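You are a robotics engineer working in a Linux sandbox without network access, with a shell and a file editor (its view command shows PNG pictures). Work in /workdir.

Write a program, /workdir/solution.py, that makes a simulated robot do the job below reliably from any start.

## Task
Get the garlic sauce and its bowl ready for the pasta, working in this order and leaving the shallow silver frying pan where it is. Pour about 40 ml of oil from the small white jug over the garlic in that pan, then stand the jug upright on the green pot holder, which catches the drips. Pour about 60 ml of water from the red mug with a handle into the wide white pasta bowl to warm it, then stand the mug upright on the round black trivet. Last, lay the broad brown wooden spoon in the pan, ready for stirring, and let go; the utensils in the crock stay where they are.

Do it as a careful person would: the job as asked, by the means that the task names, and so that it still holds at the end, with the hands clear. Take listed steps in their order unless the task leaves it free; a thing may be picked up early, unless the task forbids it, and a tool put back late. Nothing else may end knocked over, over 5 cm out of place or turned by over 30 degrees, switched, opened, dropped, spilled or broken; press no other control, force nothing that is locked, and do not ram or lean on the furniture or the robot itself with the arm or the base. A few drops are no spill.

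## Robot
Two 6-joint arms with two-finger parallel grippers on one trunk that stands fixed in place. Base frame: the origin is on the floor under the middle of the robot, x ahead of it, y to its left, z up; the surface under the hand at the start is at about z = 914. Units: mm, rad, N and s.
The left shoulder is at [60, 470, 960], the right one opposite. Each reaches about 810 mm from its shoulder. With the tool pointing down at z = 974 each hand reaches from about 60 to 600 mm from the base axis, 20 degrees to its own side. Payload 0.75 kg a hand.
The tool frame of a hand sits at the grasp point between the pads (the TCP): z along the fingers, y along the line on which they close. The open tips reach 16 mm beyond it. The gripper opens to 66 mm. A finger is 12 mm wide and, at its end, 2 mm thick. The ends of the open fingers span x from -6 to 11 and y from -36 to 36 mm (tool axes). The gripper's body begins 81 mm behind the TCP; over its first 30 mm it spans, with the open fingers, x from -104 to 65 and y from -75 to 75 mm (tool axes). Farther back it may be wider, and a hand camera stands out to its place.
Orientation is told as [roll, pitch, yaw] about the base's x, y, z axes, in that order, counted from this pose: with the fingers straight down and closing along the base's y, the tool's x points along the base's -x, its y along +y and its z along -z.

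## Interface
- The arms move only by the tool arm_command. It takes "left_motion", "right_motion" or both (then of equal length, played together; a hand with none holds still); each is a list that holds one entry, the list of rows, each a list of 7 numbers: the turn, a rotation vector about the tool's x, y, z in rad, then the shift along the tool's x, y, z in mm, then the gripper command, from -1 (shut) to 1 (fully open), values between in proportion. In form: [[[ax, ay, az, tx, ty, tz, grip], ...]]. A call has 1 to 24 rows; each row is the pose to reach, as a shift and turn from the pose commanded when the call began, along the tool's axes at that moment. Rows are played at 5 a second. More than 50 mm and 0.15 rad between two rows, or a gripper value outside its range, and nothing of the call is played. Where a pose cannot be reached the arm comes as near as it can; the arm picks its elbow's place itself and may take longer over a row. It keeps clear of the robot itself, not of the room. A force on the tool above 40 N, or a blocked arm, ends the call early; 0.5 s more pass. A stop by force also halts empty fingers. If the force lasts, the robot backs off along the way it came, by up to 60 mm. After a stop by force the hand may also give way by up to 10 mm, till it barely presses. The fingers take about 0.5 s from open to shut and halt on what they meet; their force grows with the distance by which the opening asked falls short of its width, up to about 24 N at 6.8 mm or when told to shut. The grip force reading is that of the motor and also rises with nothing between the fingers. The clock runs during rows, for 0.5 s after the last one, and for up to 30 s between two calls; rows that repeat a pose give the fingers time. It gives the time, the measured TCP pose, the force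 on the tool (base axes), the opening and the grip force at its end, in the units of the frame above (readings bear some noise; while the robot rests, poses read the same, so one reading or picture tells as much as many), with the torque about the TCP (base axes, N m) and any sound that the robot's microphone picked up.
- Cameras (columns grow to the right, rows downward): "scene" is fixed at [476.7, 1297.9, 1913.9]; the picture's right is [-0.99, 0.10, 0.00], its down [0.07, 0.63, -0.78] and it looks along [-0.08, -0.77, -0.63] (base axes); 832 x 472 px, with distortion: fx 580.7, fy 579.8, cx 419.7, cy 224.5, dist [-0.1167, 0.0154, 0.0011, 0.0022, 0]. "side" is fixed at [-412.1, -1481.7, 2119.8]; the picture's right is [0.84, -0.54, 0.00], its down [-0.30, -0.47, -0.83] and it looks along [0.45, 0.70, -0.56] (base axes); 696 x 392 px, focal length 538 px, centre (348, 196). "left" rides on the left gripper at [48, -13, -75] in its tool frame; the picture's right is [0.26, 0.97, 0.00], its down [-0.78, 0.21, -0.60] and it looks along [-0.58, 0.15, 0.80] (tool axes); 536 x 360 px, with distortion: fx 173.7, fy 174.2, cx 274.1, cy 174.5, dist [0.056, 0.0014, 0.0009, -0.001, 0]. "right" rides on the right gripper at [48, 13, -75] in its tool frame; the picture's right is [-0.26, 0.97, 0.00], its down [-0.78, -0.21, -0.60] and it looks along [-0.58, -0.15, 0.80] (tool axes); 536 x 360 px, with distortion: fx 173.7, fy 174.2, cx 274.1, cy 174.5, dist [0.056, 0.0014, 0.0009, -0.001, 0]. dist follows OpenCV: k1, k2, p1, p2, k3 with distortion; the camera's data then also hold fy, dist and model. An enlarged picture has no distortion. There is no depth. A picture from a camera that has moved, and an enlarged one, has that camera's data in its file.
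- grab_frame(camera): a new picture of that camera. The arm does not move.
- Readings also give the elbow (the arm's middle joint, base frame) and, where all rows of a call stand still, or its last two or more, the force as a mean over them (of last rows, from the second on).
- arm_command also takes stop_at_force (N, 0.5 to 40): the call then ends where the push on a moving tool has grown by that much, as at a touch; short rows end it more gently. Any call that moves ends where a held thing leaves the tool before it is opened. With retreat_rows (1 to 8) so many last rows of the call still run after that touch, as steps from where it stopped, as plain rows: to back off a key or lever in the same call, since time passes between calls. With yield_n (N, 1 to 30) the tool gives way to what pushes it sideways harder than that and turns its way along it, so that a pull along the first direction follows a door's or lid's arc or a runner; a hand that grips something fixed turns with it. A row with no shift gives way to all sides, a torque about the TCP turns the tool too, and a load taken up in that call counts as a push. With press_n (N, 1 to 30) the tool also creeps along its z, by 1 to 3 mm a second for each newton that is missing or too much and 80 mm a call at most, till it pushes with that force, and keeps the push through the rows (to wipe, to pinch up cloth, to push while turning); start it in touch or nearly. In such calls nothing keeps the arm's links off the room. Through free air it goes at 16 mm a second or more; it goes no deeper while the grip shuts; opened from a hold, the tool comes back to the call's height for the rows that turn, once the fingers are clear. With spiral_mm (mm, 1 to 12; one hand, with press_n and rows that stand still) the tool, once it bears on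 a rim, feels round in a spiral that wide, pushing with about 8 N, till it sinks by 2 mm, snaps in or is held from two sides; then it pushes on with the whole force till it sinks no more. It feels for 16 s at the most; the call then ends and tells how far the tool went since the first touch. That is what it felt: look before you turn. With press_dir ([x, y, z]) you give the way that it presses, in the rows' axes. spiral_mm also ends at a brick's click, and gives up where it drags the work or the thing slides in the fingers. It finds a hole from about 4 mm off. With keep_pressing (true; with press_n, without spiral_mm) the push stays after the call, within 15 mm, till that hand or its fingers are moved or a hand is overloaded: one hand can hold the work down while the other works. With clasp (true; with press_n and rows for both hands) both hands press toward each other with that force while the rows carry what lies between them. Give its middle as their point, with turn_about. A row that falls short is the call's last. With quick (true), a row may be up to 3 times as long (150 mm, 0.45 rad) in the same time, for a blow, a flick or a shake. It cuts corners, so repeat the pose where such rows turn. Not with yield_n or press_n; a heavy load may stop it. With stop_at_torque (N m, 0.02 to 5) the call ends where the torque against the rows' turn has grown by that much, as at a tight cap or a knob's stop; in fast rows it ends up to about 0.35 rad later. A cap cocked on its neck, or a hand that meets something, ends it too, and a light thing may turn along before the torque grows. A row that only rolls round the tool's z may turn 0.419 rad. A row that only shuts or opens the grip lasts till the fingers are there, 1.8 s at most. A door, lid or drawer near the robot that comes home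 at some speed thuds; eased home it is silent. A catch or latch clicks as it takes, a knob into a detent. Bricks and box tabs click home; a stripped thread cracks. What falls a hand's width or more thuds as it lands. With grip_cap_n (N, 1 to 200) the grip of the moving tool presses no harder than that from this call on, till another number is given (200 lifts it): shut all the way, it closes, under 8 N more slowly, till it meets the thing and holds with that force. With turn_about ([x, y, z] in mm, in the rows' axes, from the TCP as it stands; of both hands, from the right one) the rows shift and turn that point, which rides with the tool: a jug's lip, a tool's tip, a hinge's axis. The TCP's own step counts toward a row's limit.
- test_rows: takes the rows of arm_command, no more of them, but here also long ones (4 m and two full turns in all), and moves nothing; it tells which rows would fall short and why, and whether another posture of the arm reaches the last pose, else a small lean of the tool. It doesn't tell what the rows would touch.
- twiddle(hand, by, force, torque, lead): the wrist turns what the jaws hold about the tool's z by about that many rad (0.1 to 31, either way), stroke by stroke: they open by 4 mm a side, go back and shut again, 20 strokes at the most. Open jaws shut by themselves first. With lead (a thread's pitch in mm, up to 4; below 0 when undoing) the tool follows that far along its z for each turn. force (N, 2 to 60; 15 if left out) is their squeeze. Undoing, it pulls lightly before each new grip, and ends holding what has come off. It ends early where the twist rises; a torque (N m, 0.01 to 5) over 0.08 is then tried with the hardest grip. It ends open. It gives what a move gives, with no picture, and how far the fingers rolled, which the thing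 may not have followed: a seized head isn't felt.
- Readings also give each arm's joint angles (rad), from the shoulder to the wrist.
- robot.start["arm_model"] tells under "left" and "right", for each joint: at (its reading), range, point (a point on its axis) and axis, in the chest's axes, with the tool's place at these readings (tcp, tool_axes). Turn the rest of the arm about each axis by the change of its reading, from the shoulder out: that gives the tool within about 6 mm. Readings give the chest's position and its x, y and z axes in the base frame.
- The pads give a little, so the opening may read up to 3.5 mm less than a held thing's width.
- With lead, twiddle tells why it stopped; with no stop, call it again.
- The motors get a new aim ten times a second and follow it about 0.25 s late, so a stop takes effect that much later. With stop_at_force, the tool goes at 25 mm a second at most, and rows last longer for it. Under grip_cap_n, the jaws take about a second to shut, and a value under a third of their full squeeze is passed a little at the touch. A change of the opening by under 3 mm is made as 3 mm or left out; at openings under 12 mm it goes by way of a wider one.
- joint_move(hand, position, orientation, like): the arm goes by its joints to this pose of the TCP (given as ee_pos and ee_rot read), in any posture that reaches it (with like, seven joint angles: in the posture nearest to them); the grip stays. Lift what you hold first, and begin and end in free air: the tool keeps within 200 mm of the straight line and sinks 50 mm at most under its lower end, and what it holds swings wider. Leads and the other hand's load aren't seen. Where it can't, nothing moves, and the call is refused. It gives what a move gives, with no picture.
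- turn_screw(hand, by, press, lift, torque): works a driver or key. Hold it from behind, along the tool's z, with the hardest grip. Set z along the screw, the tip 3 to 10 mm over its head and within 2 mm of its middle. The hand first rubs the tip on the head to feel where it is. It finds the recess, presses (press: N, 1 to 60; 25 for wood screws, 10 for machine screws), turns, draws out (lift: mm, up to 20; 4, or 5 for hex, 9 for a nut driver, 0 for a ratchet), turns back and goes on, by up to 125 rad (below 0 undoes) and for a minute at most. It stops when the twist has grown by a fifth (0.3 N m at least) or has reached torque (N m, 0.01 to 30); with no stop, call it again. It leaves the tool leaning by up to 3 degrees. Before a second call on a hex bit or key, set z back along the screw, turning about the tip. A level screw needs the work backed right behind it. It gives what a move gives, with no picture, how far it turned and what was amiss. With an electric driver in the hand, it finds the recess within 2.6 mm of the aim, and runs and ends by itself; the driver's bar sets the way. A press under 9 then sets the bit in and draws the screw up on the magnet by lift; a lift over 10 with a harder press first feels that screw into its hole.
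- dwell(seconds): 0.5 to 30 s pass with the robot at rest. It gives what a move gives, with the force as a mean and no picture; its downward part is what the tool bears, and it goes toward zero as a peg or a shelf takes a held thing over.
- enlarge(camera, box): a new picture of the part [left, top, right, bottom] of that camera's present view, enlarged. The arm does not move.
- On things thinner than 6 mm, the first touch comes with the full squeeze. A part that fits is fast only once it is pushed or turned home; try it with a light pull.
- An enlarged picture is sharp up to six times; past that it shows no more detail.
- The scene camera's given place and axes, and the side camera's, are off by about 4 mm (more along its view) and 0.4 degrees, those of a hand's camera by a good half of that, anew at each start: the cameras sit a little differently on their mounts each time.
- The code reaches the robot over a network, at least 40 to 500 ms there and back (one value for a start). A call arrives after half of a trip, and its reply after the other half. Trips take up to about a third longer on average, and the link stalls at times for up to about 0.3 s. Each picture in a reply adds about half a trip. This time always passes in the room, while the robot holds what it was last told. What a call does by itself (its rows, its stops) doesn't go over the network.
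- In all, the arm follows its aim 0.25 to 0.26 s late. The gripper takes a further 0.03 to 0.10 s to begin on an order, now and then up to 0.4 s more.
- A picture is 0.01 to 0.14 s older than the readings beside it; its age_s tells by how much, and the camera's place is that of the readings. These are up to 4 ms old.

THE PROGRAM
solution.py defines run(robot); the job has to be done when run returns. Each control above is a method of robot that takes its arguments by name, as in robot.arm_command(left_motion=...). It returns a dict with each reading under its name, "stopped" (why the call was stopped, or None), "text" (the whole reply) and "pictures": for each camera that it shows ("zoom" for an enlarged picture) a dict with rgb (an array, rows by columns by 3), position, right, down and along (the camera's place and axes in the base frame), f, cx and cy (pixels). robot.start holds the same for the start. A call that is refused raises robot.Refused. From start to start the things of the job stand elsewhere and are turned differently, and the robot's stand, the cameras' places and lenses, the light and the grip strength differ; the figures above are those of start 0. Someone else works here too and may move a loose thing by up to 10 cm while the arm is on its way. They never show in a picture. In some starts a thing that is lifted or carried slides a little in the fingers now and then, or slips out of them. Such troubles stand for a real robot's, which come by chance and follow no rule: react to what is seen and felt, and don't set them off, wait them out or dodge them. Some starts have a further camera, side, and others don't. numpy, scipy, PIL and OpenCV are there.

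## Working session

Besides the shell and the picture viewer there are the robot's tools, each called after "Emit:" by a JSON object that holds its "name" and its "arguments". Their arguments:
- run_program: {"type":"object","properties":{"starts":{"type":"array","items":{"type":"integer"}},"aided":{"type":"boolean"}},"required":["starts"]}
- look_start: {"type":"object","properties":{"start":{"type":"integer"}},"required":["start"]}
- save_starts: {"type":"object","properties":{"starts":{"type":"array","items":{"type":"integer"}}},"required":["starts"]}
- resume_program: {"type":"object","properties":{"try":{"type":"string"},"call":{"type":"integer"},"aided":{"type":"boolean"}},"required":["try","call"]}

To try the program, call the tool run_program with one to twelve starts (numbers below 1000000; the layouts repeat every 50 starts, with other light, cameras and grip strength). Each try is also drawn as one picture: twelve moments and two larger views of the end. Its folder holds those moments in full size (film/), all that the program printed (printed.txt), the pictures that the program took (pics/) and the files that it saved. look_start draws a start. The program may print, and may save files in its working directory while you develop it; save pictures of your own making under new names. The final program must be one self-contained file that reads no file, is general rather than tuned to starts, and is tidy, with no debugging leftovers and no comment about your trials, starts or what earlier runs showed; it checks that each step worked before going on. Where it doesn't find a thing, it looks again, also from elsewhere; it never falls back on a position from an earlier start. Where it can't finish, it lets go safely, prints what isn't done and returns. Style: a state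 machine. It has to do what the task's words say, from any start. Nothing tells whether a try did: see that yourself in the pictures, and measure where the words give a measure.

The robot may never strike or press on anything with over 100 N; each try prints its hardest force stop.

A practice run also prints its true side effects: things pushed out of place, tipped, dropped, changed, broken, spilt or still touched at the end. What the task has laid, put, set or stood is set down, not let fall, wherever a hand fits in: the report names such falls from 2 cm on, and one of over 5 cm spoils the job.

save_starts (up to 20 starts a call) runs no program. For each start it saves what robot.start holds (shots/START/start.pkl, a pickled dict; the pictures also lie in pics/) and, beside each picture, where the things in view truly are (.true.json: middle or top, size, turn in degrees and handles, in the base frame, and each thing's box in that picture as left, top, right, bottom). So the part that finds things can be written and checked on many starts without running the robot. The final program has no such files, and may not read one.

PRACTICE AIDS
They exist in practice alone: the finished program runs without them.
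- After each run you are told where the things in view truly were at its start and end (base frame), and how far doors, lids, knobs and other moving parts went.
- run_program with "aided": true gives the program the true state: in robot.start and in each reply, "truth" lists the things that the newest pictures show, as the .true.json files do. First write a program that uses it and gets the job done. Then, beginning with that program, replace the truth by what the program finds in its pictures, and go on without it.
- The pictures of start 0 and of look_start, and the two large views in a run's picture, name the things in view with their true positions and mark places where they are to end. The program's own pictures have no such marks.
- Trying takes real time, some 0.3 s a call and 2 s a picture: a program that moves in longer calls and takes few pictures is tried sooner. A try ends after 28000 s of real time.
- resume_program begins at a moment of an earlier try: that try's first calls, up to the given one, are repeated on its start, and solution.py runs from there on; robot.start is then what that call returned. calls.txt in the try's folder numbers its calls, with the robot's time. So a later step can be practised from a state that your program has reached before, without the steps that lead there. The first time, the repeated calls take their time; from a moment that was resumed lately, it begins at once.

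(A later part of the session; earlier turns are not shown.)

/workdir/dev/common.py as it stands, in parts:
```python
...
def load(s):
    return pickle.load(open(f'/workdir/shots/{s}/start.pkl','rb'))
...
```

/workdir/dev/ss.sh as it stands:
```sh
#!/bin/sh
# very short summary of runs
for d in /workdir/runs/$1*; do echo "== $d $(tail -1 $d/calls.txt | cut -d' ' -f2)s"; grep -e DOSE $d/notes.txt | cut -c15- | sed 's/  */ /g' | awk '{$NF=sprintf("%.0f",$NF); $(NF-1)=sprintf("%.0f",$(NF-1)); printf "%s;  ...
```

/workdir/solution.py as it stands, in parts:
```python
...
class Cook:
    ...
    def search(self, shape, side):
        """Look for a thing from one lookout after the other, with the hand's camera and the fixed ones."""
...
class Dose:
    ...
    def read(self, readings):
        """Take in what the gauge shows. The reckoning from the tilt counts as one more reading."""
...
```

```bash
cd /workdir; cat src/h_cook.py src/i_program.py
```

```text
# ---------------------------------------------------------------- skills

# Postures, as joint angles: out of the way, five views that set all joints differently, and views over the worktop.
PARK = np.array([-1.5, -0.6, 1.7, 0, 1.7, 0])
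VIEWS = np.array([[0.1, -0.45, 1.55, 0, 1.4, 0], [0.75, -0.3, 1.35, 0.6, 1.75, 1.3], [0.65, -0.3, 1.35, -0.6, 1.75, -1.5],
                  [0.5, -0.45, 1.6, 0.1, 1.1, 2.9], [0.9, -0.25, 1.45, -0.3, 1.0, -2.6]])
LOOKOUTS = np.array([[waist, -0.1, 1.25, 0, bend, 0] for bend in (1.5, 1.95) for waist in (0.1, 0.65, -0.45, 1.05)])
POUR_TILTS = (1.02, 1.47)
LIFT = 45


class Cook:
    """What the robot can do. Each skill raises Trouble if it does not work out."""

    def __init__(self, robot):
        self.link = Link(robot)
        self.arms = {side: Arm(self.link, side) for side in SHOULDER}
        self.kitchen = Kitchen(self.link, self.arms)
        self.places = self.kitchen.places
        self.tipped = None    # the pour along whose path the held vessel is tilted, and how it lay in the hand at first

    # with empty hands

    def calibrate(self, arm):
        arm.line_views.clear()
        pictures = []
        for joints in VIEWS:
            arm.swing(joints)
            pictures.append(arm.picture())
            arm.sight_lines(pictures[-1])
        arm.sight_fingertips(pictures)
        arm.search_errors()
        arm.swing(PARK)

    def travel(self, arm, joints):
        """Swing to a posture, by way of high ones if the direct way is not free."""
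        def high(posture):
            return np.r_[posture[0], -0.45, 1.45, posture[3], min(posture[4], 1.7), posture[5]]

        start, blocks = arm.joints, self.kitchen.blocks()
        if abs(joints - start).max() < 0.06:
            return
        for way in ([joints], [high(joints), joints], [high(start), joints], [high(start), high(joints), joints]):
            postures = np.concatenate([np.linspace(a, b, 30) for a, b in zip([start] + way, way)])
            free = arm_clearance(arm.side, postures, arm.tool_at(postures), blocks)
            if (free > np.minimum(35, np.where(np.arange(len(free)) < len(free) / 2, free[0], free[-1]) - 3)).all():
                break
        for posture in way:
            arm.swing(posture)

    def back_off(self, arm):
        """Let go of whatever is between the fingers, and draw them out from among the things."""
        arm.load, self.tipped = None, None
        if arm.grip == -1 and arm.gap > 2:
            arm.set_grip(max(arm.gap + 10, Vessel.opening), 5)
        for height in (70, 45):
            if arm.tool[2, 3] < COUNTER + 160 and arm.joints_for(hover(arm.tool, height))[1] > 0:
                return arm.go(hover(arm.tool, height), mm=8)

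    def search(self, shape, side):
        """Look for a thing from one lookout after the other, with the hand's camera and the fixed ones."""
        arm = self.arms[side]
        for joints in LOOKOUTS:
            self.travel(arm, joints)
            if arm.grip < 1:
                arm.set_grip(66)
            views = [arm.overview()] + ([] if isinstance(shape, Utensil) else self.kitchen.views())
            if self.kitchen.find(shape, views, worktop(side)):
                return
        raise Trouble(f"the {shape.name} was not found")

    def look_at(self, arm, thing, doubt):
        """Measure a resting thing with the hand's camera; its pose as seen from this hand."""
        place, tool = self.places[thing], arm.tool
        picture = arm.picture(apply(place, thing.hull))
        if isinstance(thing, Utensil):
            fit = fit_utensil(picture, thing, [place, place @ pose(spin(X, np.pi))][:1 + (doubt > 8)], doubt)
        elif doubt > 8:
            fit = recognise(picture, thing, place, 0.03, doubt)
        else:
            fit = fit_shape(picture, thing, place, np.diag([0.012, 0.012, 0.05, doubt, doubt, 0.7 * doubt]))
        note("look", thing.name, "support %.2f" % fit.support, "shift", difference(place, fit.pose) * [57, 57, 57, 1, 1, 1], picture=picture, shape=thing, frame=fit.pose)
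        if fit.support < thing.least_support:
            del self.places[thing]
            raise Trouble(f"the {thing.name} is not where it was")
        if isinstance(thing, Vessel):
            arm.sight(picture, fit.pose, upright(fit.pose, place[2, 3]), [0.02, 0.02, 1, 50, 50, 3])
        seen = arm.tool @ inv(tool) @ fit.pose
        self.places[thing] = upright(seen, place[2, 3]) if isinstance(thing, Vessel) else seen
        return seen

    def approach(self, leg):
        planner, tool = leg.planner, self.places[leg.planner.thing] @ leg.grasp
        heights = [h for h in (130, 105, 80) if planner.margin(np.array([[hover(tool, h), hover(tool)]]))[0] > 0] + [55]
        self.travel(planner.arm, planner.arm.joints_for(hover(tool, heights[0] + 8))[0])
        self.look_at(planner.arm, planner.thing, 12)

    def take(self, leg):
        """Steer the fingers to the grasp by sight, and shut them."""
        arm, thing = leg.planner.arm, leg.planner.thing
        seen = self.places[thing]
        arm.set_grip(thing.opening)
        for height in (50, 0) if isinstance(thing, Vessel) else (50, 22, 0):
            for _ in range(4):
                aim = hover(seen @ leg.grasp, height)
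                arm.go(aim, mm=12)
                may_touch = isinstance(thing, Utensil) and not height    # the tips may stand on what it lies on
                arm.settle(hover(aim, max((arm.tool - aim)[2, 3], 0) * may_touch))
                seen = self.look_at(arm, thing, 4)
                miss = difference(np.eye(4), inv(arm.tool) @ hover(seen @ leg.grasp, height))
                note("miss", miss * [57, 57, 57, 1, 1, 1], self.link.readings[arm.side + "_contact_force"])
                distance = norm(miss[3:] * [1, 1, 0.5])
                if distance < 2.5 + height / 30 and norm(miss[:3]) < 0.035:
                    break
        if distance > 6:
            raise Trouble(f"the fingers did not get round the {thing.name}")
        arm.set_grip(0, 5)
        note("gap", arm.gap)
        arm.load = Load(thing, inv(arm.tool) @ seen, False)
        if not thing.gaps[0] < arm.gap < thing.gaps[1] or not self.feel(arm):
            arm.load = None
            del self.places[thing]
            raise Trouble(f"the fingers missed the {thing.name}")

    # with a load

    @staticmethod
    def holds(arm):
        return arm.load is not None and arm.gap > 1.5

    @staticmethod
    def on_edge(arm):
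        """Whether a utensil has rolled so that the pads hold its faces. It is safe there, but the camera can't measure it."""
        return isinstance(arm.load.thing, Utensil) and arm.gap < 14

    def feel(self, arm):
        """Measure how the held thing lies in the fingers; whether the picture shows a firm hold."""
        thing, frame, tool = arm.load.thing, arm.carried, arm.tool
        if not self.holds(arm):
            raise Trouble(f"the {thing.name} slipped out of the fingers")
        if self.on_edge(arm):
            along = unit(arm.load.in_tool[:3, 0] * [1, 0, 1])
            rolled = np.column_stack([along, np.cross(Y, along), Y])
            arm.load = Load(thing, pose(rolled, -rolled @ thing.hold[:3, 3]), True)
            return True
        picture = arm.picture()
        fit = fit_in_hand(picture, thing, frame, tool)
        note("in hand", "support %.2f" % fit.support, difference(np.eye(4), inv(frame) @ fit.pose)[:3] * 57, "tip", apply(inv(fit.pose) @ tool, 7 * Z), "tilt %.1f gap %.1f" % (np.degrees(tilt_of(fit.pose)), arm.gap), picture=picture, shape=thing, frame=fit.pose)
        shown = fit.support > 0.26
        in_tool = inv(tool) @ fit.pose if shown else arm.load.in_tool
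        by_the_brim = isinstance(thing, Vessel) and apply(inv(in_tool), 16 * Z)[2] > thing.height - 9
        arm.load = Load(thing, in_tool, shown and not by_the_brim)
        return arm.load.firm

    def draw_nearer(self, planner):
        """Slide the pinched vessel over the counter toward the shoulder, and let go of it there."""
        arm, vessel, in_tool, start = planner.arm, planner.thing, planner.arm.load.in_tool, planner.arm.tool
        steps, arm.load = planner.slide(start, self.places[vessel]), None
        arm.follow(shifted(start, steps))
        self.places[vessel] = upright(arm.tool @ in_tool, COUNTER)
        self.back_off(arm)

    def lift(self, planner):
        """Lift the thing gently, square to it and toward the shoulder if the arm is stretched, and see how it hangs."""
        arm, pulls = planner.arm, np.array([0, 15, 30, 50])
        up = arm.carried[:3, 2] * np.sign(arm.carried[2, 2]) if abs(arm.carried[2, 2]) > 0.8 else -arm.tool[:3, 2]
        ends = shifted(arm.tool, LIFT * up + np.outer(pulls, homeward(arm.side, arm.tool[:3, 3])))[:, None]
        margins = planner.margin(ends, ends @ arm.load.in_tool if isinstance(planner.thing, Vessel) else None)
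        arm.bear(between(arm.tool, ends[np.argmax(np.minimum(margins, 0.3) - pulls / 1000), 0], 5, 0.1), 0.008)
        self.feel(arm)

    def carry(self, planner, end, short):
        """Carry the held thing toward a pose, and stop so many mm short of it."""
        arm = planner.arm
        for care in np.arange(2, planner.care - 0.6, -0.5):
            frames = Planner(arm, planner.thing, planner.blocks, care).route(inv(arm.load.in_tool), arm.carried, end)
            if frames is not None:
                far = np.flatnonzero(norm((frames - end)[:, :3, 3], axis=1) >= short)
                arm.bear(frames[:far.max(initial=0) + 1] @ inv(arm.load.in_tool), 0.025)
                return self.feel(arm)
        raise Trouble(f"no way was found for the {planner.thing.name}")

    def tip(self, arm, pour, tilt, speed=0.07):
        """Tilt the held vessel along the pour's path, let it come to rest, and see how it hangs."""
        if not arm.load.firm:
            raise Trouble(f"the {arm.load.thing.name} has slid in the fingers")
        self.tipped = self.tipped or (pour, arm.load.in_tool)
        arm.follow(tilting(arm.load.thing, pour, arm.tool, arm.load.in_tool, tilt, speed))
        self.feel(arm)

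    def tip_back(self, arm):
        """Bring the tilted vessel level. If it has slid so that this is out of reach, the hand goes back as it came."""
        pour, as_it_came = self.tipped
        ways = [tilting(arm.load.thing, pour, arm.tool, in_tool, 0.0, 0.07) for in_tool in (arm.load.in_tool, as_it_came)]
        arm.go(max(ways, key=lambda way: min(arm.joints_for(way)[1].min(), 0)), 48, 0.1)
        self.tipped = None
        self.feel(arm)

    def steady(self, planner):
        """Bring the held thing level and clear of what is under it."""
        arm = planner.arm
        self.feel(arm)
        if self.tipped and tilt_of(arm.carried) > 0.25:
            self.tip_back(arm)
        elif arm.load.firm and arm.carried[2, 3] < COUNTER + (40 if isinstance(arm.load.thing, Vessel) else 75):
            self.lift(planner)
        self.tipped = None

    def gauge(self, arm, pour, expected, doubt):
        """Read the held vessel's filling at the tilts that bring the liquid's edge to each of its marks."""
        vessel, volume, scores = arm.load.thing, expected, []
        inside = vessel.inner_wall(np.array([[30], [vessel.height]]), around(12)).reshape(-1, 3)
        for mark in vessel.marks:
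            self.tip(arm, pour, vessel.tilt_for(pour.lip, volume, mark))
            picture = arm.picture(apply(arm.carried, inside))
            scores.append(filling_scores(picture, vessel, arm.carried) * arm.load.firm)
            readings = read_filling(scores, expected, doubt)
            volume = np.nanmedian(np.r_[readings, volume])
            note("gauge", mark, tilt_of(arm.carried), VOLUMES[scores[-1].argmax()], scores[-1].max(), picture=picture, shape=vessel, frame=arm.carried)
        return readings

    def pour_down_to(self, arm, pour, capacity):
        """Ease the vessel to the tilt at which it has this capacity, as far as the range allows; the capacity reached."""
        vessel, in_tool, tilts = arm.load.thing, arm.load.in_tool, np.linspace(*POUR_TILTS, 40)
        tilt = np.interp(-capacity, [-vessel.capacity(pour.lip, tilt) for tilt in tilts], tilts)
        self.tip(arm, pour, tilt - 0.04, 0.025)
        lag = np.clip(tilt - 0.04 - tilt_of(arm.tool @ in_tool), 0, 0.03)
        self.tip(arm, pour, tilt + lag, 0.025)
        self.link.move("dwell", seconds=3)
        note("PEAK", np.degrees(tilt), np.degrees(tilt_of(arm.carried)), np.degrees(lag))
        return vessel.capacity(pour.lip, np.clip(tilt_of(arm.carried), tilt - 0.04, tilt + 0.04))

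    def lower(self, arm, frame, deepest=25):
        """Lower the held thing until it rests, which should be in this pose. The soft arm then lags behind its aim."""
        tool = frame @ inv(arm.load.in_tool)
        arm.bear(between(arm.tool, shifted(tool, 10 * Z), 5, 0.1), 0.008)
        for depth in np.arange(-7, deepest, 3):
            before = arm.tool[2, 3]
            arm.follow([shifted(tool, -depth * Z)] * 2)
            height = arm.tool[2, 3] - tool[2, 3]
            note("lower", depth, (arm.tool - tool)[:3, 3], self.link.readings[arm.side + "_contact_force"])
            if height + depth > 3.5 + max(height, 0) / 2 and before - arm.tool[2, 3] < 1.5:
                return arm.follow([arm.tool] * 2)
        raise Trouble(f"nothing was felt under the {arm.load.thing.name}")

    def set_down(self, arm, frame):
        vessel = arm.load.thing
        self.lower(arm, frame)
        self.feel(arm)
        if tilt_of(arm.carried) > 0.15:
            raise Trouble(f"the {vessel.name} does not stand level")
        self.places[vessel] = upright(arm.carried, frame[2, 3])
        self.back_off(arm)

    def lay_down(self, arm, frame):
        """Lay the held utensil down: by feel if it is on edge, else by sight. It may roll flat as it touches."""
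        utensil, tool = arm.load.thing, frame @ inv(arm.load.in_tool)
        if self.on_edge(arm):
            self.lower(arm, shifted(frame, 15 * Z), 50)
        else:
            arm.go(shifted(tool, 8 * Z), mm=5)
            with suppress(Trouble):
                arm.go([shifted(tool, -2 * Z)] * 3, mm=3)
        note("laid", (arm.tool - tool)[:3, 3], arm.gap)
        flat = frame @ pose(spin(X, -np.arctan2(frame[2, 1], frame[2, 2])))
        self.places[utensil] = shifted(flat, -28 * abs(frame[2, 1]) * Z)
        self.back_off(arm)


# ---------------------------------------------------------------- the state machine

class State(Enum):
    CALIBRATE = auto()
    SURVEY = auto()
    PLAN = auto()
    APPROACH = auto()
    TAKE = auto()
    CARRY = auto()
    GAUGE = auto()
    POUR = auto()
    PLACE = auto()
    RECOVER = auto()
    GIVE_UP = auto()
    END = auto()


@dataclass
class Dose:
    """A pour, and what is known of it so far. All but `amount` are volumes as the gauge reads them."""
    liquid: str
    target: Dish
    amount: float
    scale: float                # ml for each unit of the gauge
    usual: float                # the filling to expect
    clings: float               # what stays in the vessel beyond its capacity
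    full: np.ndarray = None     # the readings before the first round
    capacity: float = None      # that which the last round went down to, if it ran to its end
    poured: float = 0.0
    rounds: int = 0
    checked: bool = True        # whether the gauge was read after the last round

    @property
    def missing(self):
        return self.amount / self.scale - self.poured

    @property
    def left(self):
        return self.usual if self.full is None else self.full.mean() - self.poured

    @property
    def done(self):
        return self.checked and (self.missing < 0.07 * self.amount or self.rounds > 4)

    def begin_round(self):
        """The capacity to go down to. Each round aims a little short, since too much can't be taken back."""
        self.capacity, self.checked, self.rounds = None, False, self.rounds + 1
        return self.left - 0.8 * self.missing - self.clings

    def end_round(self, capacity):
        self.capacity, self.poured = capacity, max(self.poured, self.full.mean() - capacity - self.clings)

    def read(self, readings):
        """Take in what the gauge shows. The reckoning from the tilt counts as one more reading."""
        seen, self.checked = np.isfinite(readings), True
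        if self.full is None:
            self.full = np.where(seen, readings, np.median(readings[seen]) if seen.any() else self.usual)
        elif self.capacity is not None:
            differences = (self.full - readings)[seen]
            self.poured = np.median([*differences[abs(differences - self.poured) < 22], self.poured])
            self.clings = self.left - self.capacity
        elif seen.any() and self.rounds:
            self.poured = max(self.poured, np.median((self.full - readings)[seen]))


@dataclass
class Job:
    """What is to be done with one thing, and the arm on its side."""
    thing: object
    side: str
    goal: Dish
    dose: Dose = None

    @property
    def pours(self):
        return self.dose is not None and not self.dose.done


class Program:
    PATIENCE = 10    # troubles and changes of plan, for each job
    TIME = 1100      # seconds, after which nothing is tried again

    def __init__(self, robot):
        self.cook = Cook(robot)
        self.arms, self.kitchen, self.places = self.cook.arms, self.cook.kitchen, self.cook.places
        self.jobs = [Job(JUG, "left", HOLDER, Dose("oil", PAN, 40, scale=0.92, usual=88, clings=4)),
                     Job(MUG, "left", TRIVET, Dose("water", BOWL, 60, scale=0.96, usual=112, clings=12)),
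                     Job(SPOON, "right", PAN)]
        self.job, self.leg, self.calibrated, self.setbacks = self.jobs[0], None, set(), Counter()

    def run(self):
        state = State.CALIBRATE
        while state is not State.END:
            note("STATE", state.name, self.job.thing.name)
            try:
                state = getattr(self, state.name.lower())()
            except (Trouble, self.cook.link.robot.Refused) as trouble:
                print(f"{state.name}: {trouble}")
                state = self.again(State.RECOVER)
        for job in self.jobs:
            if job.dose and job.dose.missing > 0.2 * job.dose.amount:
                print(f"Not done: about {job.dose.missing:.0f} ml of {job.dose.liquid} are missing in the {job.dose.target.name}.")
            if not self.is_on_goal(job):
                print(f"Not done: the {job.thing.name} is not known to rest on the {job.goal.name}.")

    def again(self, state):
        self.setbacks[self.job.thing] += 1
        in_time = self.cook.link.readings["t"] < self.TIME
        return state if self.setbacks[self.job.thing] <= self.PATIENCE and in_time else State.GIVE_UP

    @property
    def arm(self):
        """The arm of the present leg."""
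        return self.leg.planner.arm if self.leg else self.arms[self.job.side]

    def is_on_goal(self, job):
        if job.thing not in self.places or job.goal not in self.places or self.arm.load and self.arm.load.thing is job.thing:
            return False
        place, goal = self.places[job.thing], self.places[job.goal]
        return apart(place, goal) < (55 if isinstance(job.thing, Vessel) else job.goal.reach)

    def is_done(self, job):
        return not job.pours and self.is_on_goal(job)

    def has_moved(self, dish):
        return self.kitchen.has_moved(dish, self.kitchen.views() + [self.arm.overview()])

    # the states

    def calibrate(self):
        """Learn each arm's errors while the other is parked."""
        self.arms["right"].swing(PARK)
        for side, arm in self.arms.items():
            if side not in self.calibrated:
                self.cook.calibrate(arm)
                self.calibrated.add(side)
        return State.SURVEY

    def survey(self):
        """With the arms out of the way, see where the things are, and take up the first job that is open."""
        self.park()
        views = self.kitchen.views()
        for shape in (PAN, BOWL, TRIVET, HOLDER, MUG, JUG):
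            side = "right" if shape is PAN else "left"
            if shape in self.places:
                self.kitchen.has_moved(shape, views)
            elif not self.kitchen.find(shape, views, worktop(side)):
                self.cook.search(shape, side)
                self.park()
        open_jobs = [job for job in self.jobs if not self.is_done(job)]
        if not open_jobs:
            return State.END
        self.job, self.leg = open_jobs[0], None
        if self.job.thing not in self.places:
            self.cook.search(self.job.thing, self.job.side)
        return State.SURVEY if self.is_done(self.job) else State.PLAN

    def plan(self):
        """Choose the next leg. A thing that has slid too far in the fingers for the job is put down, to be taken anew."""
        job, load = self.job, self.arm.load
        goals = self.kitchen.goals(job.thing, job.goal, job.side)
        pouring = (job.dose.target, self.places[job.dose.target], POUR_TILTS) if job.pours else None
        leg = self.cheapest_leg(goals, pouring) if not load or load.firm else None
        leg = leg or self.way_out()
        if leg.planner.arm is not self.arm:
            self.park()
        self.leg = leg
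        return State.CARRY if load else State.APPROACH

    def approach(self):
        planned = self.places[self.job.thing]
        self.cook.approach(self.leg)
        change = difference(planned, self.places[self.job.thing])
        as_planned = norm(change[:3]) < (0.15 if isinstance(self.job.thing, Vessel) else 0.05) and norm(change[3:]) < 18
        return State.TAKE if as_planned else self.again(State.PLAN)

    def take(self):
        """Take the thing up. A vessel on the counter that the arm barely reaches is only drawn nearer, to be taken anew."""
        self.cook.take(self.leg)
        strained = lever(self.arm.side, self.arm.joints) > LONGEST_LEVER or np.pi - tilt_of(self.leg.grasp) > 0.8
        if strained and isinstance(self.job.thing, Vessel) and self.places[self.job.thing][2, 3] == COUNTER:
            self.cook.draw_nearer(self.leg.planner)
            return self.again(State.SURVEY)
        self.cook.lift(self.leg.planner)
        return State.PLAN

    def carry(self):
        """Carry the thing to where it pours or is set down, and make sure that its destination is still there."""
        job, leg = self.job, self.leg
        end, short = (tilted(job.thing, leg.pour, 0.0), 0) if leg.pour else (leg.place, LIFT)
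        self.cook.carry(leg.planner, end, short)
        if self.has_moved(job.dose.target if leg.pour else job.goal):
            return self.again(State.PLAN)
        return State.GAUGE if leg.pour else State.PLACE

    def gauge(self):
        dose = self.job.dose
        readings = self.cook.gauge(self.arm, self.leg.pour, dose.left, 30 if dose.capacity is None else 10)
        dose.read(readings)
        note("DOSE", readings, dose.poured, dose.clings)
        if not dose.done:
            return State.POUR
        self.cook.tip_back(self.arm)
        return State.PLAN

    def pour(self):
        dose = self.job.dose
        if self.has_moved(dose.target):
            raise Trouble(f"the {dose.target.name} has been moved")
        dose.end_round(self.cook.pour_down_to(self.arm, self.leg.pour, dose.begin_round()))
        return State.GAUGE

    def place(self):
        (self.cook.set_down if isinstance(self.job.thing, Vessel) else self.cook.lay_down)(self.arm, self.leg.place)
        self.cook.look_at(self.arm, self.job.thing, 12)
        return State.SURVEY if self.is_done(self.job) else self.again(State.SURVEY)

    def recover(self):
        """Get back to a state from which to plan anew: the thing level in the hand, or the hands empty and clear."""
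        if len(self.calibrated) < len(self.arms):
            return State.CALIBRATE
        if self.cook.holds(self.arm):
            self.cook.steady(self.leg.planner)
            return State.PLAN
        if self.arm.load:
            self.places.pop(self.job.thing, None)
        self.cook.back_off(self.arm)
        return State.SURVEY

    def give_up(self):
        """Put back what is still in the hand, or else set it down where it is, and clear the hands."""
        arm, thing = self.arm, self.job.thing
        for step in (self.put_back, self.put_back, self.put_down, self.put_down):
            with suppress(Trouble):
                if self.cook.holds(arm):
                    step(arm, thing)
        with suppress(Trouble):
            if not self.cook.holds(arm):
                self.cook.back_off(arm)
                self.park()
        return State.END

    # shared steps

    def cheapest_leg(self, goals, pouring):
        """Narrower margins and changes of grasp are for when nothing else will do."""
        thing, load = self.job.thing, self.arm.load
        blocks, rests = self.kitchen.blocks(thing), self.kitchen.rests(thing)
        start, held = (self.arm.carried, inv(load.in_tool)) if load else (self.places[thing], None)
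        arms = sorted(self.arms.values(), key=lambda arm: arm is not self.arm)
        least, best = np.inf, None
        for care, regrasps in ((1, 0), (0.5, 0), (0, 0), (1, 1), (0.5, 1), (0, 1), (-0.5, 0), (-0.5, 1)):
            penalty = (3 if load else 6) * (1 - care)
            if penalty + 7 * regrasps + 4 < least and (len(rests.frames) or not regrasps):
                planners = [Planner(arm, thing, blocks, care) for arm in arms[:1 + regrasps]]
                cost, leg = next_leg(planners, start, goals, rests if regrasps else NOWHERE, pouring, held)
                note("plan", care, regrasps, cost, describe(leg))
                if cost + penalty < least:
                    least, best = cost + penalty, leg
        return best

    def way_out(self):
        """A leg that leaves the held thing where it was taken from, or else on its goal."""
        job, goals = self.job, self.kitchen.goals(self.job.thing, self.job.goal, self.job.side)
        stands = Stands(np.concatenate([self.places[job.thing][None], goals.frames]), np.r_[0, goals.costs + 2])
        leg = self.arm.load and self.cheapest_leg(stands, None)
        if not leg:
            raise Trouble(f"no way was found for the {job.thing.name}")
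        return leg

    def put_back(self, arm, thing):
        self.cook.steady(self.leg.planner)
        self.leg = self.way_out()
        self.cook.carry(self.leg.planner, self.leg.place, LIFT)
        self.cook.lower(arm, self.leg.place)
        self.cook.back_off(arm)

    def put_down(self, arm, thing):
        frame = level(thing, arm.carried)
        self.cook.lower(arm, shifted(frame, -15 * Z), frame[2, 3] - PLATE)
        self.cook.back_off(arm)

    def park(self):
        for arm in self.arms.values():
            self.cook.travel(arm, PARK)


def run(robot):
    Program(robot).run()
```

```bash
cd /workdir; sed -n 170,196p src/b_pictures.py; dev/ss.sh 055 8; ls runs/055_start101; grep -n "spoon" runs/055_start101/notes.txt | head -5; cat dev/hook.py
```

```text
    return Fit(placed(), picture.edge_strength(pixels + normals * (slopes @ step)[:, None], normals, kinds, 1).mean())


def straight_lines(picture):
    """The straight edges in a picture: the rays to their ends, in camera axes, and their lengths."""
    grid = np.stack(np.meshgrid(*(np.arange(0, n, 0.5) for n in picture.size)), -1)

    def rays(pixels):
        return np.insert((pixels - picture.centre) / picture.focal, 2, 1, axis=-1)

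    grey = (255 * (picture.rgb.mean(2) / 255) ** 0.6).astype(np.uint8)
    straightened = picture.sample(grey, picture.project(apply(picture.pose, 2000 * rays(grid))))
    found = cv2.createLineSegmentDetector(cv2.LSD_REFINE_STD, 0.6, 0.7, 1.0).detect(straightened)[0]
    ends = np.zeros((0, 2, 2)) if found is None else found.reshape(-1, 2, 2) / 2
    lengths = norm(ends[:, 0] - ends[:, 1], axis=1)
    keep = (lengths > 10) & picture.shows(apply(picture.pose, 2000 * rays(ends.mean(1))))
    return unit(rays(ends[keep])), lengths[keep]


def line_errors(lines, orientations):
    """For each camera orientation, the angle by which each line misses the nearest of the room's three directions."""
    normals, middles = (unit(v) @ np.swapaxes(orientations, -1, -2) for v in (np.cross(lines[:, 0], lines[:, 1]), lines.sum(1)))
    errors = normals / np.sqrt(np.maximum(1 - middles ** 2, 0.04))
    return np.take_along_axis(errors, abs(errors).argmin(-1)[..., None], -1)[..., 0]


def line_spread(lengths):
== /workdir/runs/055_start100 420.1s
[78. 79.5 76. ] 0 4; [51. 47. 43.] 33 5; [41. 35.5 36.5] 41 7; [96.5 96.5 96. ] 0 12; [47. 47.5 47.5] 49 12; [33.5 33. 32.5] 63 7; 
== /workdir/runs/055_start101 639.3s
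[98.5 98. 93. ] 0 4; [62.5 59. 59. ] 35 3; [53.5 51.5 52.5] 43 2; [ nan nan 111.5] 0 12; [68.5 nan nan] 44 13; [59.5 57.5 57. ] 53 9; [53.5 52.5 52.5] 58 9; 
CARRY: the right arm stopped in row 22 (right hand): the held thing left the tool; the commanded pose is now the measured one
PLAN: no way was found for the spoon
PLAN: no way was found for the spoon
PLAN: no way was found for the spoon
PLAN: no way was found for the spoon
PLAN: no way was found for the spoon
PLAN: no way was found for the spoon
PLAN: no way was found for the spoon
== /workdir/runs/055_start114 404.7s
[85.5 88.5 83.5] 0 4; [51. 49.5 46. ] 37 3; [45. 43. 40.] 43 3; [122. 123.5 120.5] 0 12; [82. 79.5 78. ] 43 16; [62.5 61. 60. ] 60 15; 
TAKE: the right arm stopped in row 8 (right hand): the held thing left the tool; the commanded pose is now the measured one
== /workdir/runs/055_start115 402.0s
[88.5 84. 83.5] 0 4; [57. 56.5 55.5] 30 8; [42. 40. 40.] 44 4; [108.5 108.5 108.5] 0 12; [68.5 66.5 67. ] 42 17; [47.5 46. 45. ] 62 11; 
== /workdir/runs/055_start117 422.0s
[75. 75. 71.5] 0 4; [42.5 39.5 39. ] 33 4; [37. 35. 33.] 39 5; [35.5 31.5 31.5] 40 5; [35.5 31.5 29.5] 41 4; [97. 95.5 96.5] 0 12; [38.5 39.5 39.5] 56 6; [38.5 38.5 38.5] 58 8; [41. 40.5 36. ] 58 11; [35.5 35. 33.5] 62 11; 
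== /workdir/runs/055_start119 486.9s
[83. 83. 76.5] 0 4; [49. 46.5 52. ] 35 5; [40. 36. 35.] 42 2; [118.5 120.5 119. ] 0 12; [84. 85. 84.] 35 16; [61. 59.5 59. ] 59 7; 
calls.txt
film
film.png
log.pkl
moves.pkl
notes.txt
pics
printed.txt
solution.py
174:107   51 examine spoon [ 530. -494.  939.] 0.581 0.939 [ 529.93 -497.12  943.5 ] [-0.18 -0.03  0.98] #120
175:107   51 STATE PLAN spoon 
180:107   57 STATE APPROACH spoon 
181:108   57 look spoon support 0.57 shift [-0.22 -2.88 -0.54  1.2   4.47 -0.23] #121
182:108   57 STATE PLAN spoon 

# ---- development hook
import pickle as _pk, time as _time
np.set_printoptions(precision=2,suppress=True,linewidth=170)
LOG=[]; STATE={'tag':'','truth':None,'arms':{}}
_pic0=Link.picture; _move0=Link.move
def _pic(self,camera,box=None):
    reply = self.robot.grab_frame(camera=camera) if box is None else self.robot.enlarge(camera=camera, box=box)
    d=dict(reply["pictures"][camera if box is None else "zoom"]); p=Picture(d)
    d['rgb']=cv2.imencode('.png',d['rgb'])[1]
    LOG.append(dict(tag=STATE['tag'],camera=camera,zoom=box is not None,pic=d,truth=reply.get('truth'),read={k:v for k,v in self.readings.items() if k not in('pictures','truth','text')},errors={s:a.errors.copy() for s,a in STATE['arms'].items()},mount={s:a.mount for s,a in STATE['arms'].items()}))
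    p.index=len(LOG)-1
    return p
Link.picture=_pic
_init0=Arm.__init__
def _init(self,link,side): _init0(self,link,side); STATE['arms'][side]=self
Arm.__init__=_init
def dump(): _pk.dump(LOG,open('log.pkl','wb'))
def truth_of(link): 
    return {t['name']:t for t in link.robot.dwell(seconds=.5)['truth']}
def axis_of(t,off):
    a=np.radians(t['yaw']); return pose(spin(Z,a),[*(np.array(t['centre'][:2])-off*np.array([np.cos(a),np.sin(a)])),t['foot_top_z'][0]])

NOTES=[]
_NF=open('notes.txt','w',buffering=1)
def note(*a,picture=None,shape=None,frame=None,**kw):
    print('%3d %4.0f'%(len(MOVES),_time.process_time()),*[np.round(x,3) if isinstance(x,float) else x for x in a],'' if picture is None else '#%d'%picture.index,file=_NF)
    if picture is not None: LOG[picture.index].update(pose=picture.pose.copy(),shape=getattr(shape,'name',None),frame=frame,note=a[0],**kw)
MOVES=[]
def _move(self,control,**arguments):
    r=_move0(self,control,**arguments)
    MOVES.append(dict(control=control,args=arguments,tag=STATE['tag'],npic=len(LOG),read={k:v for k,v in self.readings.items() if k not in('pictures','truth','text')},truth=self.readings.get('truth'),load={s:a.load and (a.load[0].name,a.load[1]) for s,a in STATE['arms'].items()},before={s:a.command for s,a in STATE['arms'].items()}))
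    return r
Link.move=_move
def dump(): _pk.dump(LOG,open('log.pkl','wb')); _pk.dump(MOVES,open('moves.pkl','wb'))
def describe(p):
    if p is None: return None
    G=p.grasp; v=p.planner.thing; txt='%5s '%p.planner.arm.side
    if v is SPOON: return txt+'axis %s cam %.0f place %s yaw %.0f'%(G[:3,2],apply(G,p.planner.arm.mount[:3,3])[0],p.place[:3,3],np.degrees(bearing(p.place[:3,0])))
    txt+='az %4.0f lean %.2f sight %.1f'%(np.degrees(bearing(G[:3,3])),np.arccos(-G[2,2]),lips_for(v,G,p.planner.arm.mount[:3,3])[1].min(initial=9))
    if p.pour: txt+=' lip %4.0f head %4.0f spot %s rise %.0f pull %3.0f'%(np.degrees(wrap(p.pour.lip-bearing(G[:3,3]))),np.degrees(p.pour.heading),p.pour.spot.round(),p.pour.rise,norm(p.pour.pull))
    return txt+' place %s'%p.place[:3,3].round()
run2=run
def run(robot):
    try: run2(robot)
    except Exception:
        import traceback; traceback.print_exc(limit=-2,file=__import__('sys').stdout)
    dump()
```

```bash
cd /workdir; sed -n '174,225p' runs/055_start101/notes.txt | cut -c1-200; echo ------; grep -n "spoon\|miss\|gap\|in hand\|laid" runs/055_start114/notes.txt | awk -F: '$1>0' | sed -n '/examine spoon/,$p' | cut -c1-200 | head -70
```

```text
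107   51 examine spoon [ 530. -494.  939.] 0.581 0.939 [ 529.93 -497.12  943.5 ] [-0.18 -0.03  0.98] #120
107   51 STATE PLAN spoon 
107   52 plan 1 0 inf None 
107   54 plan 0.5 0 inf None 
107   55 plan 0 0 56.097 right axis [-0.32 -0.28 -0.9 ] cam 128 place [ 457.82 -158.27  970.1 ] yaw 120 
107   57 plan -0.5 0 55.797 right axis [-0.32 -0.28 -0.9 ] cam 128 place [ 457.82 -158.27  970.1 ] yaw 120 
107   57 STATE APPROACH spoon 
108   57 look spoon support 0.57 shift [-0.22 -2.88 -0.54  1.2   4.47 -0.23] #121
108   57 STATE PLAN spoon 
108   58 plan 1 0 inf None 
108   60 plan 0.5 0 56.137 right axis [-0.32 -0.28 -0.9 ] cam 128 place [ 457.82 -158.27  970.1 ] yaw 120 
108   61 plan 0 0 55.779 right axis [-0.32 -0.28 -0.9 ] cam 128 place [ 457.82 -158.27  970.1 ] yaw 120 
108   63 plan -0.5 0 21.797 right axis [-0.31 -0.17 -0.94] cam 128 place [ 457.82 -158.27  970.1 ] yaw 120 
108   63 STATE APPROACH spoon 
109   63 look spoon support 0.57 shift [-1.24 -2.11 -0.34 -0.54 -1.08 -1.02] #122
109   63 STATE TAKE spoon 
111   63 look spoon support 0.52 shift [-0.05 -0.09  0.18  1.05  0.96 -2.21] #123
111   63 miss [-0.6   0.04 -0.22  1.13  0.43  0.66] [2.6, 1.4, 7.1] 
113   63 look spoon support 0.46 shift [-0.47 -0.6  -0.09 -0.19 -1.56  0.64] #124
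113   63 miss [-0.18 -0.63 -0.02 -0.76 -0.9   0.65] [17.7, 6.4, -0.5] 
114   64 look spoon support 0.46 shift [ 0.55 -0.68  1.04  1.06 -1.55 -1.48] #125
114   64 miss [-0.47  0.7  -0.09 -1.98 -1.66  5.52] [-4.2, 2.8, 14.2] 
117   64 look spoon support 0.41 shift [ 0.02 -0.21 -0.13 -0.62 -1.76 -0.2 ] #126
117   64 miss [-0.25 -0.07 -0.24 -1.34 -0.32  7.36] [-15.6, -2.8, 1.4] 
120   64 look spoon support 0.43 shift [-0.06 -0.09  0.15 -0.59  0.05  0.06] #127
120   64 miss [-0.36  0.1  -0.17 -0.42 -0.81  7.09] [-14.5, -3.5, 0.9] 
123   64 look spoon support 0.43 shift [-0.04 -0.32  0.26 -0.49 -0.13 -0.07] #128
123   64 miss [-0.66 -0.02 -0.12 -0.8  -0.32  7.19] [-16.1, -2.8, 2.2] 
124   64 gap 53.6 
124   64 in hand support 0.42 [ 0.06 -0.   -0.22] tip [59.47 -7.84  1.77] tilt 17.1 gap 53.6 #129
125   65 in hand support 0.40 [-0.21 -0.09  0.23] tip [59.26 -7.75  1.74] tilt 17.3 gap 53.5 #130
125   65 STATE PLAN spoon 
125   65 plan 1 0 0.357 right axis [-0.31 -0.15 -0.94] cam 131 place [422.71 -27.22 970.1 ] yaw -90 
125   65 STATE CARRY spoon 
126   65 STATE RECOVER spoon 
126   65 STATE SURVEY spoon 
128   66 moved? pan 0.502 [0.24 0.26] [-0.48 -0.48] 
128   66 moved? bowl 0.881 [0.3  0.58] [-0.07  1.37] 
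128   66 moved? trivet 0.345 [0.19 0.16] [-0.5   0.93] 
128   68 moved? pot holder 0.447 [0.23 0.21] [2.83 0.24] 
128   68 moved? mug 0.559 [0.27 0.28] [-9.96  2.04] 
128   69 moved? jug 0.755 [0.4  0.35] [-10.67   0.02] 
136   70 lie 0.489 
136   70 lie 0.332 
136   70 lie 0.3 
136   70 lie 0.24 
136   71 examine spoon [ 417.   -407.26  939.  ] 0.585 0.74 [ 417.12 -399.83  934.52] [0.13 0.12 0.98] #138
136   71 STATE PLAN spoon 
136  106 plan 1 0 inf None 
136  143 plan 0.5 0 inf None 
136  191 plan 0 0 inf None 
136  248 plan -0.5 0 inf None 
------
165:111   54 examine spoon [ 584. -494.  939.] 0.551 0.957 [ 582.6  -491.57  936.3 ] [-0.39  0.02  0.92] #110
166:111   54 STATE PLAN spoon 
168:111   55 STATE APPROACH spoon 
169:112   56 look spoon support 0.60 shift [ 1.81 -0.95  1.13  0.28 -3.57 -2.78] #111
170:112   56 STATE TAKE spoon 
171:115   56 look spoon support 0.55 shift [-0.29  0.44  0.03 -0.47  0.24  1.44] #112
172:115   56 miss [ 0.14  0.1  -0.01  1.03  0.95 -2.43] [-7.1, -1.9, -2.1] 
173:116   56 look spoon support 0.49 shift [-0.06  0.03  0.4  -0.25 -0.24  0.37] #113
174:116   56 miss [-0.31  0.27 -0.44 -1.35 -0.14 -2.08] [-16.6, -2.7, -2.0] 
175:118   56 look spoon support 0.46 shift [-0.11  0.84  0.28  0.13 -0.57 -0.68] #114
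176:118   56 miss [ 0.88 -0.23 -0.39 -2.26 -0.57  4.36] [-0.9, 4.4, 11.2] 
177:120   56 look spoon support 0.44 shift [ 0.18 -0.11 -0.04 -0.2  -0.8   0.5 ] #115
178:120   56 miss [ 0.06 -0.01  0.23 -2.15  0.52  4.58] [16.0, 4.5, 0.8] 
179:121   56 look spoon support 0.45 shift [-0.2   0.58  0.13  0.18 -0.08 -0.61] #116
180:121   56 miss [ 1.07 -0.36 -0.17 -1.14 -1.61  4.29] [-11.7, 0.6, 9.2] 
181:123   57 look spoon support 0.48 shift [-0.16  1.33  0.08 -2.24 -1.29  0.16] #117
182:123   57 miss [ 1.12 -0.24 -0.39 -2.53 -0.91  1.76] [19.0, 4.8, 2.9] 
183:124   57 gap 52.0 
184:124   57 in hand support 0.43 [ 0.45 -0.05 -1.28] tip [59.01 -8.99 -1.38] tilt 20.5 gap 52.0 #118
185:125   57 STATE RECOVER spoon 
186:126   57 STATE SURVEY spoon 
197:132   63 examine spoon [ 560.5 -481.4  939. ] 0.545 0.974 [ 559.89 -474.83  937.74] [-0.32  0.09  0.94] #122
198:132   63 STATE PLAN spoon 
200:132   64 STATE APPROACH spoon 
201:133   64 look spoon support 0.63 shift [-0.5   1.03  0.52 -0.91  1.6  -1.49] #123
202:133   64 STATE TAKE spoon 
203:138   65 look spoon support 0.63 shift [0.11 0.12 0.18 0.05 0.68 0.85] #124
204:138   65 miss [ 0.12 -0.19 -0.21 -0.93 -1.59 -2.24] [1.6, 1.4, -1.8] 
205:140   65 look spoon support 0.60 shift [ 0.13  0.31  0.11 -0.2   0.08  0.47] #125
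206:140   65 miss [-0.75 -0.19 -0.05 -0.39  0.75  1.19] [20.5, 5.0, 1.6] 
207:144   65 look spoon support 0.59 shift [ 0.21 -0.19  0.04 -0.09  0.54 -0.13] #126
208:144   65 miss [-0.09 -0.17 -0.09 -0.5   2.21  2.02] [16.2, 3.3, -2.2] 
209:145   65 gap 56.6 
210:145   65 in hand support 0.56 [-0.53  0.3  -0.45] tip [63.6  -8.86  1.9 ] tilt 19.0 gap 56.6 #127
211:146   65 in hand support 0.55 [ 0.29 -0.07  0.39] tip [63.72 -8.63  2.03] tilt 18.4 gap 56.6 #128
212:146   65 STATE PLAN spoon 
214:146   65 STATE CARRY spoon 
215:149   66 in hand support 0.44 [-0.3  -0.64  0.4 ] tip [63.76 -8.95  1.06] tilt 16.9 gap 56.6 #129
217:149   66 STATE PLACE spoon 
218:151   66 laid [ 0.27 -1.3  -3.81] 56.4 
219:153   67 look spoon support 0.69 shift [ 3.99 -2.66 -2.21  2.16  4.89 -8.52] #133
220:153   67 STATE SURVEY spoon 
```

```bash
cd /workdir; cat > dev/t80.py <<'EOF'
import glob,re,os
for d in sorted(glob.glob('runs/0[3-9]*_start*')):
    f=d+'/notes.txt'
    if not os.path.exists(f): continue
    L=open(f).read().split('\n'); 
    pr=open(d+'/printed.txt').read()
    i=0; axis=None
    for i,l in enumerate(L):
        m=re.search(r'plan .* right axis (\[.*?\]) cam (\S+)',l)
        if m: last=m.group(1),m.group(2)
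        if re.search(r'STATE TAKE spoon',l):
            seg=[]
            for l2 in L[i+1:]:
                if 'STATE SURVEY' in l2 or 'STATE END' in l2: break
                seg.append(l2)
            gaps=[re.search(r'gap (\S+)',x).group(1) for x in seg if re.search(r'gap \d',x)]
            tips=[re.search(r'tip (\[.*?\])',x).group(1) for x in seg if 'tip [' in x]
            miss=[x for x in seg if ' miss ' in x]
            states=[x.split()[3][:2] for x in seg if 'STATE' in x]
            print(d[5:].replace('_start',':'),re.sub(' +',' ',last[0]),last[1],'gaps',' '.join(gaps[1:]),'tip',re.sub(' +',' ',tips[0]) if tips else None,' '.join(states))
EOF
python dev/t80.py; grep -h -o "hold=pose([^)]*), ([^)]*))" runs/*/solution.py | uniq -c
```

```text
031:3 [-0.43 -0.27 -0.86] 85 gaps 7.8 7.8 7.8 7.8 7.8 7.8 7.8 7.8 7.8 7.8 7.8 7.8 7.8 tip [ 8.55 -3.33 1.25] PL RE PL RE PL RE PL RE PL RE PL RE PL RE PL RE PL RE PL RE PL GI
033:53 [ 0.39 0. -0.92] -105 gaps 20.7 20.7 tip [-118.19 0.23 -3.45] PL CA GI
036:8 [-0.5 0.01 -0.87] 108 gaps 41.6 41.4 8.3 8.1 8.1 8.1 8.1 tip [31.97 -3.34 1.68] PL CA PL RE PL CA PL RE PL CA PL RE
037:3 [-0.16 -0.18 -0.97] 115 gaps  tip None RE
037:3 [-0.3 -0.07 -0.95] 124 gaps  tip None RE
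037:3 [-0.17 -0.31 -0.94] 35 gaps  tip None RE
037:3 [-0.16 -0.18 -0.97] 34 gaps  tip None RE
037:3 [-0.16 -0.18 -0.97] 34 gaps  tip None RE
037:3 [-0.02 -0.2 -0.98] 21 gaps  tip None RE
037:3 [-0.02 -0.2 -0.98] 21 gaps  tip None RE
037:3 [-0.02 -0.2 -0.98] 21 gaps 52.8 52.6 tip [64.22 -6.53 2.27] PL CA PL
038:0 [-0.3 -0.07 -0.95] 125 gaps 53.1 53.1 53.1 tip [57.12 -7.23 -3.73] PL CA PL
038:3 [-0.16 -0.18 -0.97] 33 gaps 55.0 55.0 55.0 tip [64.41 -9.73 -6.53] PL CA PL
038:8 [-0.29 0.02 -0.96] 126 gaps 55.6 55.6 53.1 tip [58.46 -7.07 2.03] PL CA PL
043:3 [-0.3 -0.07 -0.95] 123 gaps 54.6 54.6 54.6 tip [57.05 -7.81 -2.2 ] PL CA PL
045:16 [-0.31 -0.17 -0.94] 126 gaps 54.0 54.0 53.4 tip [57.04 -6.75 -3.38] PL CA PL
045:18 [-0.3 -0.07 -0.95] 126 gaps 54.1 54.1 54.1 54.1 tip [58.12 -8.39 -1.45] PL CA PL CA PL
046:18 [-0.3 -0.07 -0.95] 126 gaps 53.4 53.4 53.4 tip [57.8 -7.78 -2.01] PL CA PL
046:24 [-0.16 -0.18 -0.97] 30 gaps 54.3 54.3 54.3 tip [64.46 -9.12 1.47] PL CA PL
048:2 [-0.17 -0.31 -0.94] 115 gaps 7.6 7.6 7.6 tip [ 61.6 -10.45 -8.92] PL CA PL
052:12 [-0.3 -0.07 -0.95] 127 gaps 54.9 54.9 54.9 tip [56.42 -7.39 -1.94] PL CA PL
052:2 [-0.17 -0.31 -0.94] 116 gaps 5.0 5.0 5.0 tip [ 66.62 3.76 -15.51] PL CA PL
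052:25 [-0.3 -0.07 -0.95] 125 gaps 52.8 52.8 52.8 tip [61.33 -6.9 3.46] PL CA PL
052:30 [-0.16 -0.18 -0.97] 116 gaps 51.9 8.4 8.4 8.0 tip [55.53 -9.52 -1.44] RE PL CA PL RE
052:34 [-0.3 -0.07 -0.95] 125 gaps 53.6 53.6 53.6 tip [60.21 -8.28 0.41] PL CA PL
052:39 [-0.3 -0.07 -0.95] 124 gaps 53.7 53.7 53.7 tip [57.88 -8.28 -2.37] PL CA PL
053:100 [-0.31 -0.17 -0.94] 127 gaps 52.2 tip [ 56.72 -10.59 -2.66] RE PL CA PL
053:101 [-0.31 -0.17 -0.94] 128 gaps 52.6 52.6 tip [57.58 -8.35 1.62] PL CA RE
053:101 [-0.01 -0.1 -1. ] 16 gaps  tip None RE
053:101 [-0.16 -0.09 -0.98] 118 gaps 54.6 54.5 54.4 tip [58.19 -7.92 3.46] PL CA PL
053:104 [-0.16 -0.09 -0.98] 32 gaps 55.4 55.4 55.4 tip [64.42 -8.53 -4.95] PL CA PL
053:106 [-0.3 -0.07 -0.95] 128 gaps 53.3 53.3 53.3 tip [58.11 -8.12 -0.83] PL CA PL
053:108 [-0.29 0.02 -0.96] 126 gaps 54.9 54.9 54.6 tip [58.23 -7.81 -0.78] PL CA PL
053:110 [-0.32 -0.28 -0.9 ] 126 gaps  tip None RE
053:110 [-0.44 -0.05 -0.9 ] 135 gaps 53.5 53.5 53.5 tip [57.58 -9.91 -0.29] PL CA PL
055:100 [-0.31 -0.17 -0.94] 42 gaps 54.1 54.1 53.8 tip [63.62 -7.3 -5.63] PL CA PL
055:101 [-0.31 -0.17 -0.94] 128 gaps 53.6 53.5 tip [59.47 -7.84 1.77] PL CA RE
055:114 [-0.3 -0.04 -0.95] 128 gaps 52.0 tip [59.01 -8.99 -1.38] RE
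055:114 [ 0. -0. -1.] 16 gaps 56.6 56.6 56.6 tip [63.6 -8.86 1.9 ] PL CA PL
055:115 [-0.3 -0.04 -0.95] 43 gaps 55.4 55.1 55.1 tip [65.42 -7.99 -3.39] PL CA PL
055:117 [-0.31 -0.17 -0.94] 45 gaps 54.4 54.2 54.1 tip [62.85 -7.6 -1.58] PL CA PL
055:119 [-0.3 -0.1 -0.95] 44 gaps 54.9 54.9 54.9 tip [63.55 -7.69 -4.17] PL CA PL
     55 hold=pose(spin(Z, -0.08), (61, -8.5, 0))
```

```bash
cd /workdir; cat > dev/t81.py <<'EOF'
import pickle,sys,numpy as np
np.set_printoptions(precision=1,suppress=True,linewidth=200)
for d in sys.argv[1:]:
    M=pickle.load(open('runs/'+d+'/moves.pkl','rb'))
    print(d)
    for i,m in enumerate(M):
        if m['read'].get('stopped') and 'left the tool' in m['read']['stopped']:
            for k in range(i-3,i+2):
                r=M[k]['read']; a=M[k]['args']
                print(k,M[k]['control'],len(a.get('right_motion',[[]])[0]),'t %.1f'%r['t'],np.array(r['right_ee_pos']),np.array(r['right_ee_rot'])*57.3,'gap',r['right_finger_gap'],'gf',r['right_grip_force'],r['right_contact_force'],(r.get('stopped') or '')[:50],r.get('sound'))
EOF
python dev/t81.py 053_start101 055_start101 055_start114; cat runs/053_start100/printed.txt; grep -l "left the tool" runs/*/printed.txt | while read f; do echo $f; grep "left the tool" $f | cut -c1-60; done
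```

```text
053_start101
141 arm_command 2 t 392.1 [ 536.  -434.   952.6] [ 29.8 -14.6 -99. ] gap 66.0 gf 0.1 [-15.2, -4.0, 3.5]  None
142 arm_command 5 t 394.2 [ 536.9 -433.3  951.6] [ 29.7 -14.6 -98.8] gap 52.6 gf 33.2 [-8.6, -2.3, 2.6]  None
143 arm_command 9 t 397.0 [ 523.1 -433.7  994. ] [ 29.6 -14.5 -98.9] gap 52.6 gf 33.1 [1.0, -1.0, -10.0]  None
144 arm_command 24 t 399.4 [ 481.1 -430.9 1021.7] [ 29.2 -14.  -99.1] gap 0.0 gf 22.8 [-4.2, -0.2, -2.4] stopped in row 4 (right hand): the held thing left None
145 arm_command 11 t 402.2 [ 445.5 -408.1 1098.4] [ 30.3 -13.9 -99.4] gap 0.0 gf 22.3 [0.8, -1.2, -9.0]  None
055_start101
122 arm_command 2 t 358.0 [ 536.3 -431.3  952.1] [ 29.8 -14.1 -99.5] gap 66.0 gf 0.1 [-16.1, -2.8, 2.2]  None
123 arm_command 5 t 360.1 [ 537.1 -431.2  951.5] [ 29.9 -14.  -99.4] gap 53.6 gf 32.8 [-9.1, -0.5, 3.2]  None
124 arm_command 9 t 362.9 [ 523.1 -431.5  993.8] [ 29.9 -14.  -99.8] gap 53.5 gf 33.0 [1.0, -0.3, -9.9]  None
125 arm_command 24 t 369.1 [ 362.6 -352.  1111.7] [ 30.3 -14.5 -68.5] gap 0.0 gf 25.9 [3.2, 0.6, 3.2] stopped in row 22 (right hand): the held thing lef None
126 joint_move 0 t 371.1 [ 290.4 -623.  1139.3] [ 11.1 -21.1 -79.3] gap 0.0 gf 25.6 [2.2, 0.1, -9.5]  None
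055_start114
121 arm_command 1 t 330.6 [ 591.2 -430.7  951.5] [ 28.5 -13.9 -98.8] gap 65.8 gf 0.1 [-16.5, -1.7, 3.2]  None
122 arm_command 2 t 331.6 [ 588.8 -431.6  949.7] [ 28.  -14.3 -98.6] gap 65.5 gf 0.1 [19.0, 4.8, 2.9]  None
123 arm_command 5 t 333.6 [ 587.  -433.   948.6] [ 27.6 -14.8 -98.4] gap 52.0 gf 32.6 [7.6, 2.2, -0.1]  None
124 arm_command 10 t 336.4 [ 575.5 -432.   979.5] [ 27.5 -14.6 -98.5] gap 0.0 gf 26.6 [2.0, -0.1, 0.5] stopped in row 8 (right hand): the held thing left None
125 arm_command 11 t 339.2 [ 542.  -408.6 1060.9] [ 28.9 -14.2 -98.9] gap 0.0 gf 25.6 [0.6, -0.1, -8.6]  None
TAKE: the right arm stopped in row 3 (right hand): the held thing left the tool; the commanded pose is now the measured one
runs/006_start8/printed.txt
STOP stopped in row 4 (left hand): the held thing left the t
runs/014_start1/printed.txt
<run_path>.Trouble: the left arm was stopped: stopped in row
runs/014_start14/printed.txt
<run_path>.Trouble: the left arm was stopped: stopped in row
runs/017_start9/printed.txt
<run_path>.Trouble: the left arm stopped in row 9 (left hand
runs/019_start9/printed.txt
59.5 [354.1, 226.0, 1090.5] 0.0 18.3 [2.2, -4.1, 4.7] stoppe
runs/020_start8/printed.txt
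<run_path>.Trouble: the left arm stopped in row 6 (left hand
runs/028_start9/printed.txt
<run_path>.Trouble: the left arm stopped in row 5 (left hand
runs/033_start53/printed.txt
CARRY: the right arm stopped in row 24 (right hand): the hel
runs/036_start8/printed.txt
PLACE: the right arm stopped in row 2 (right hand): the held
runs/042_start16/printed.txt
GAUGE: the left arm stopped in row 6 (left hand): the held t
runs/042_start18/printed.txt
TAKE: the left arm stopped in row 9 (left hand): the held th
runs/052_start30/printed.txt
TAKE: the right arm stopped in row 4 (right hand): the held 
runs/053_start100/printed.txt
TAKE: the right arm stopped in row 3 (right hand): the held 
runs/053_start101/printed.txt
CARRY: the right arm stopped in row 4 (right hand): the held
runs/055_start101/printed.txt
CARRY: the right arm stopped in row 22 (right hand): the hel
runs/055_start114/printed.txt
TAKE: the right arm stopped in row 8 (right hand): the held 
```

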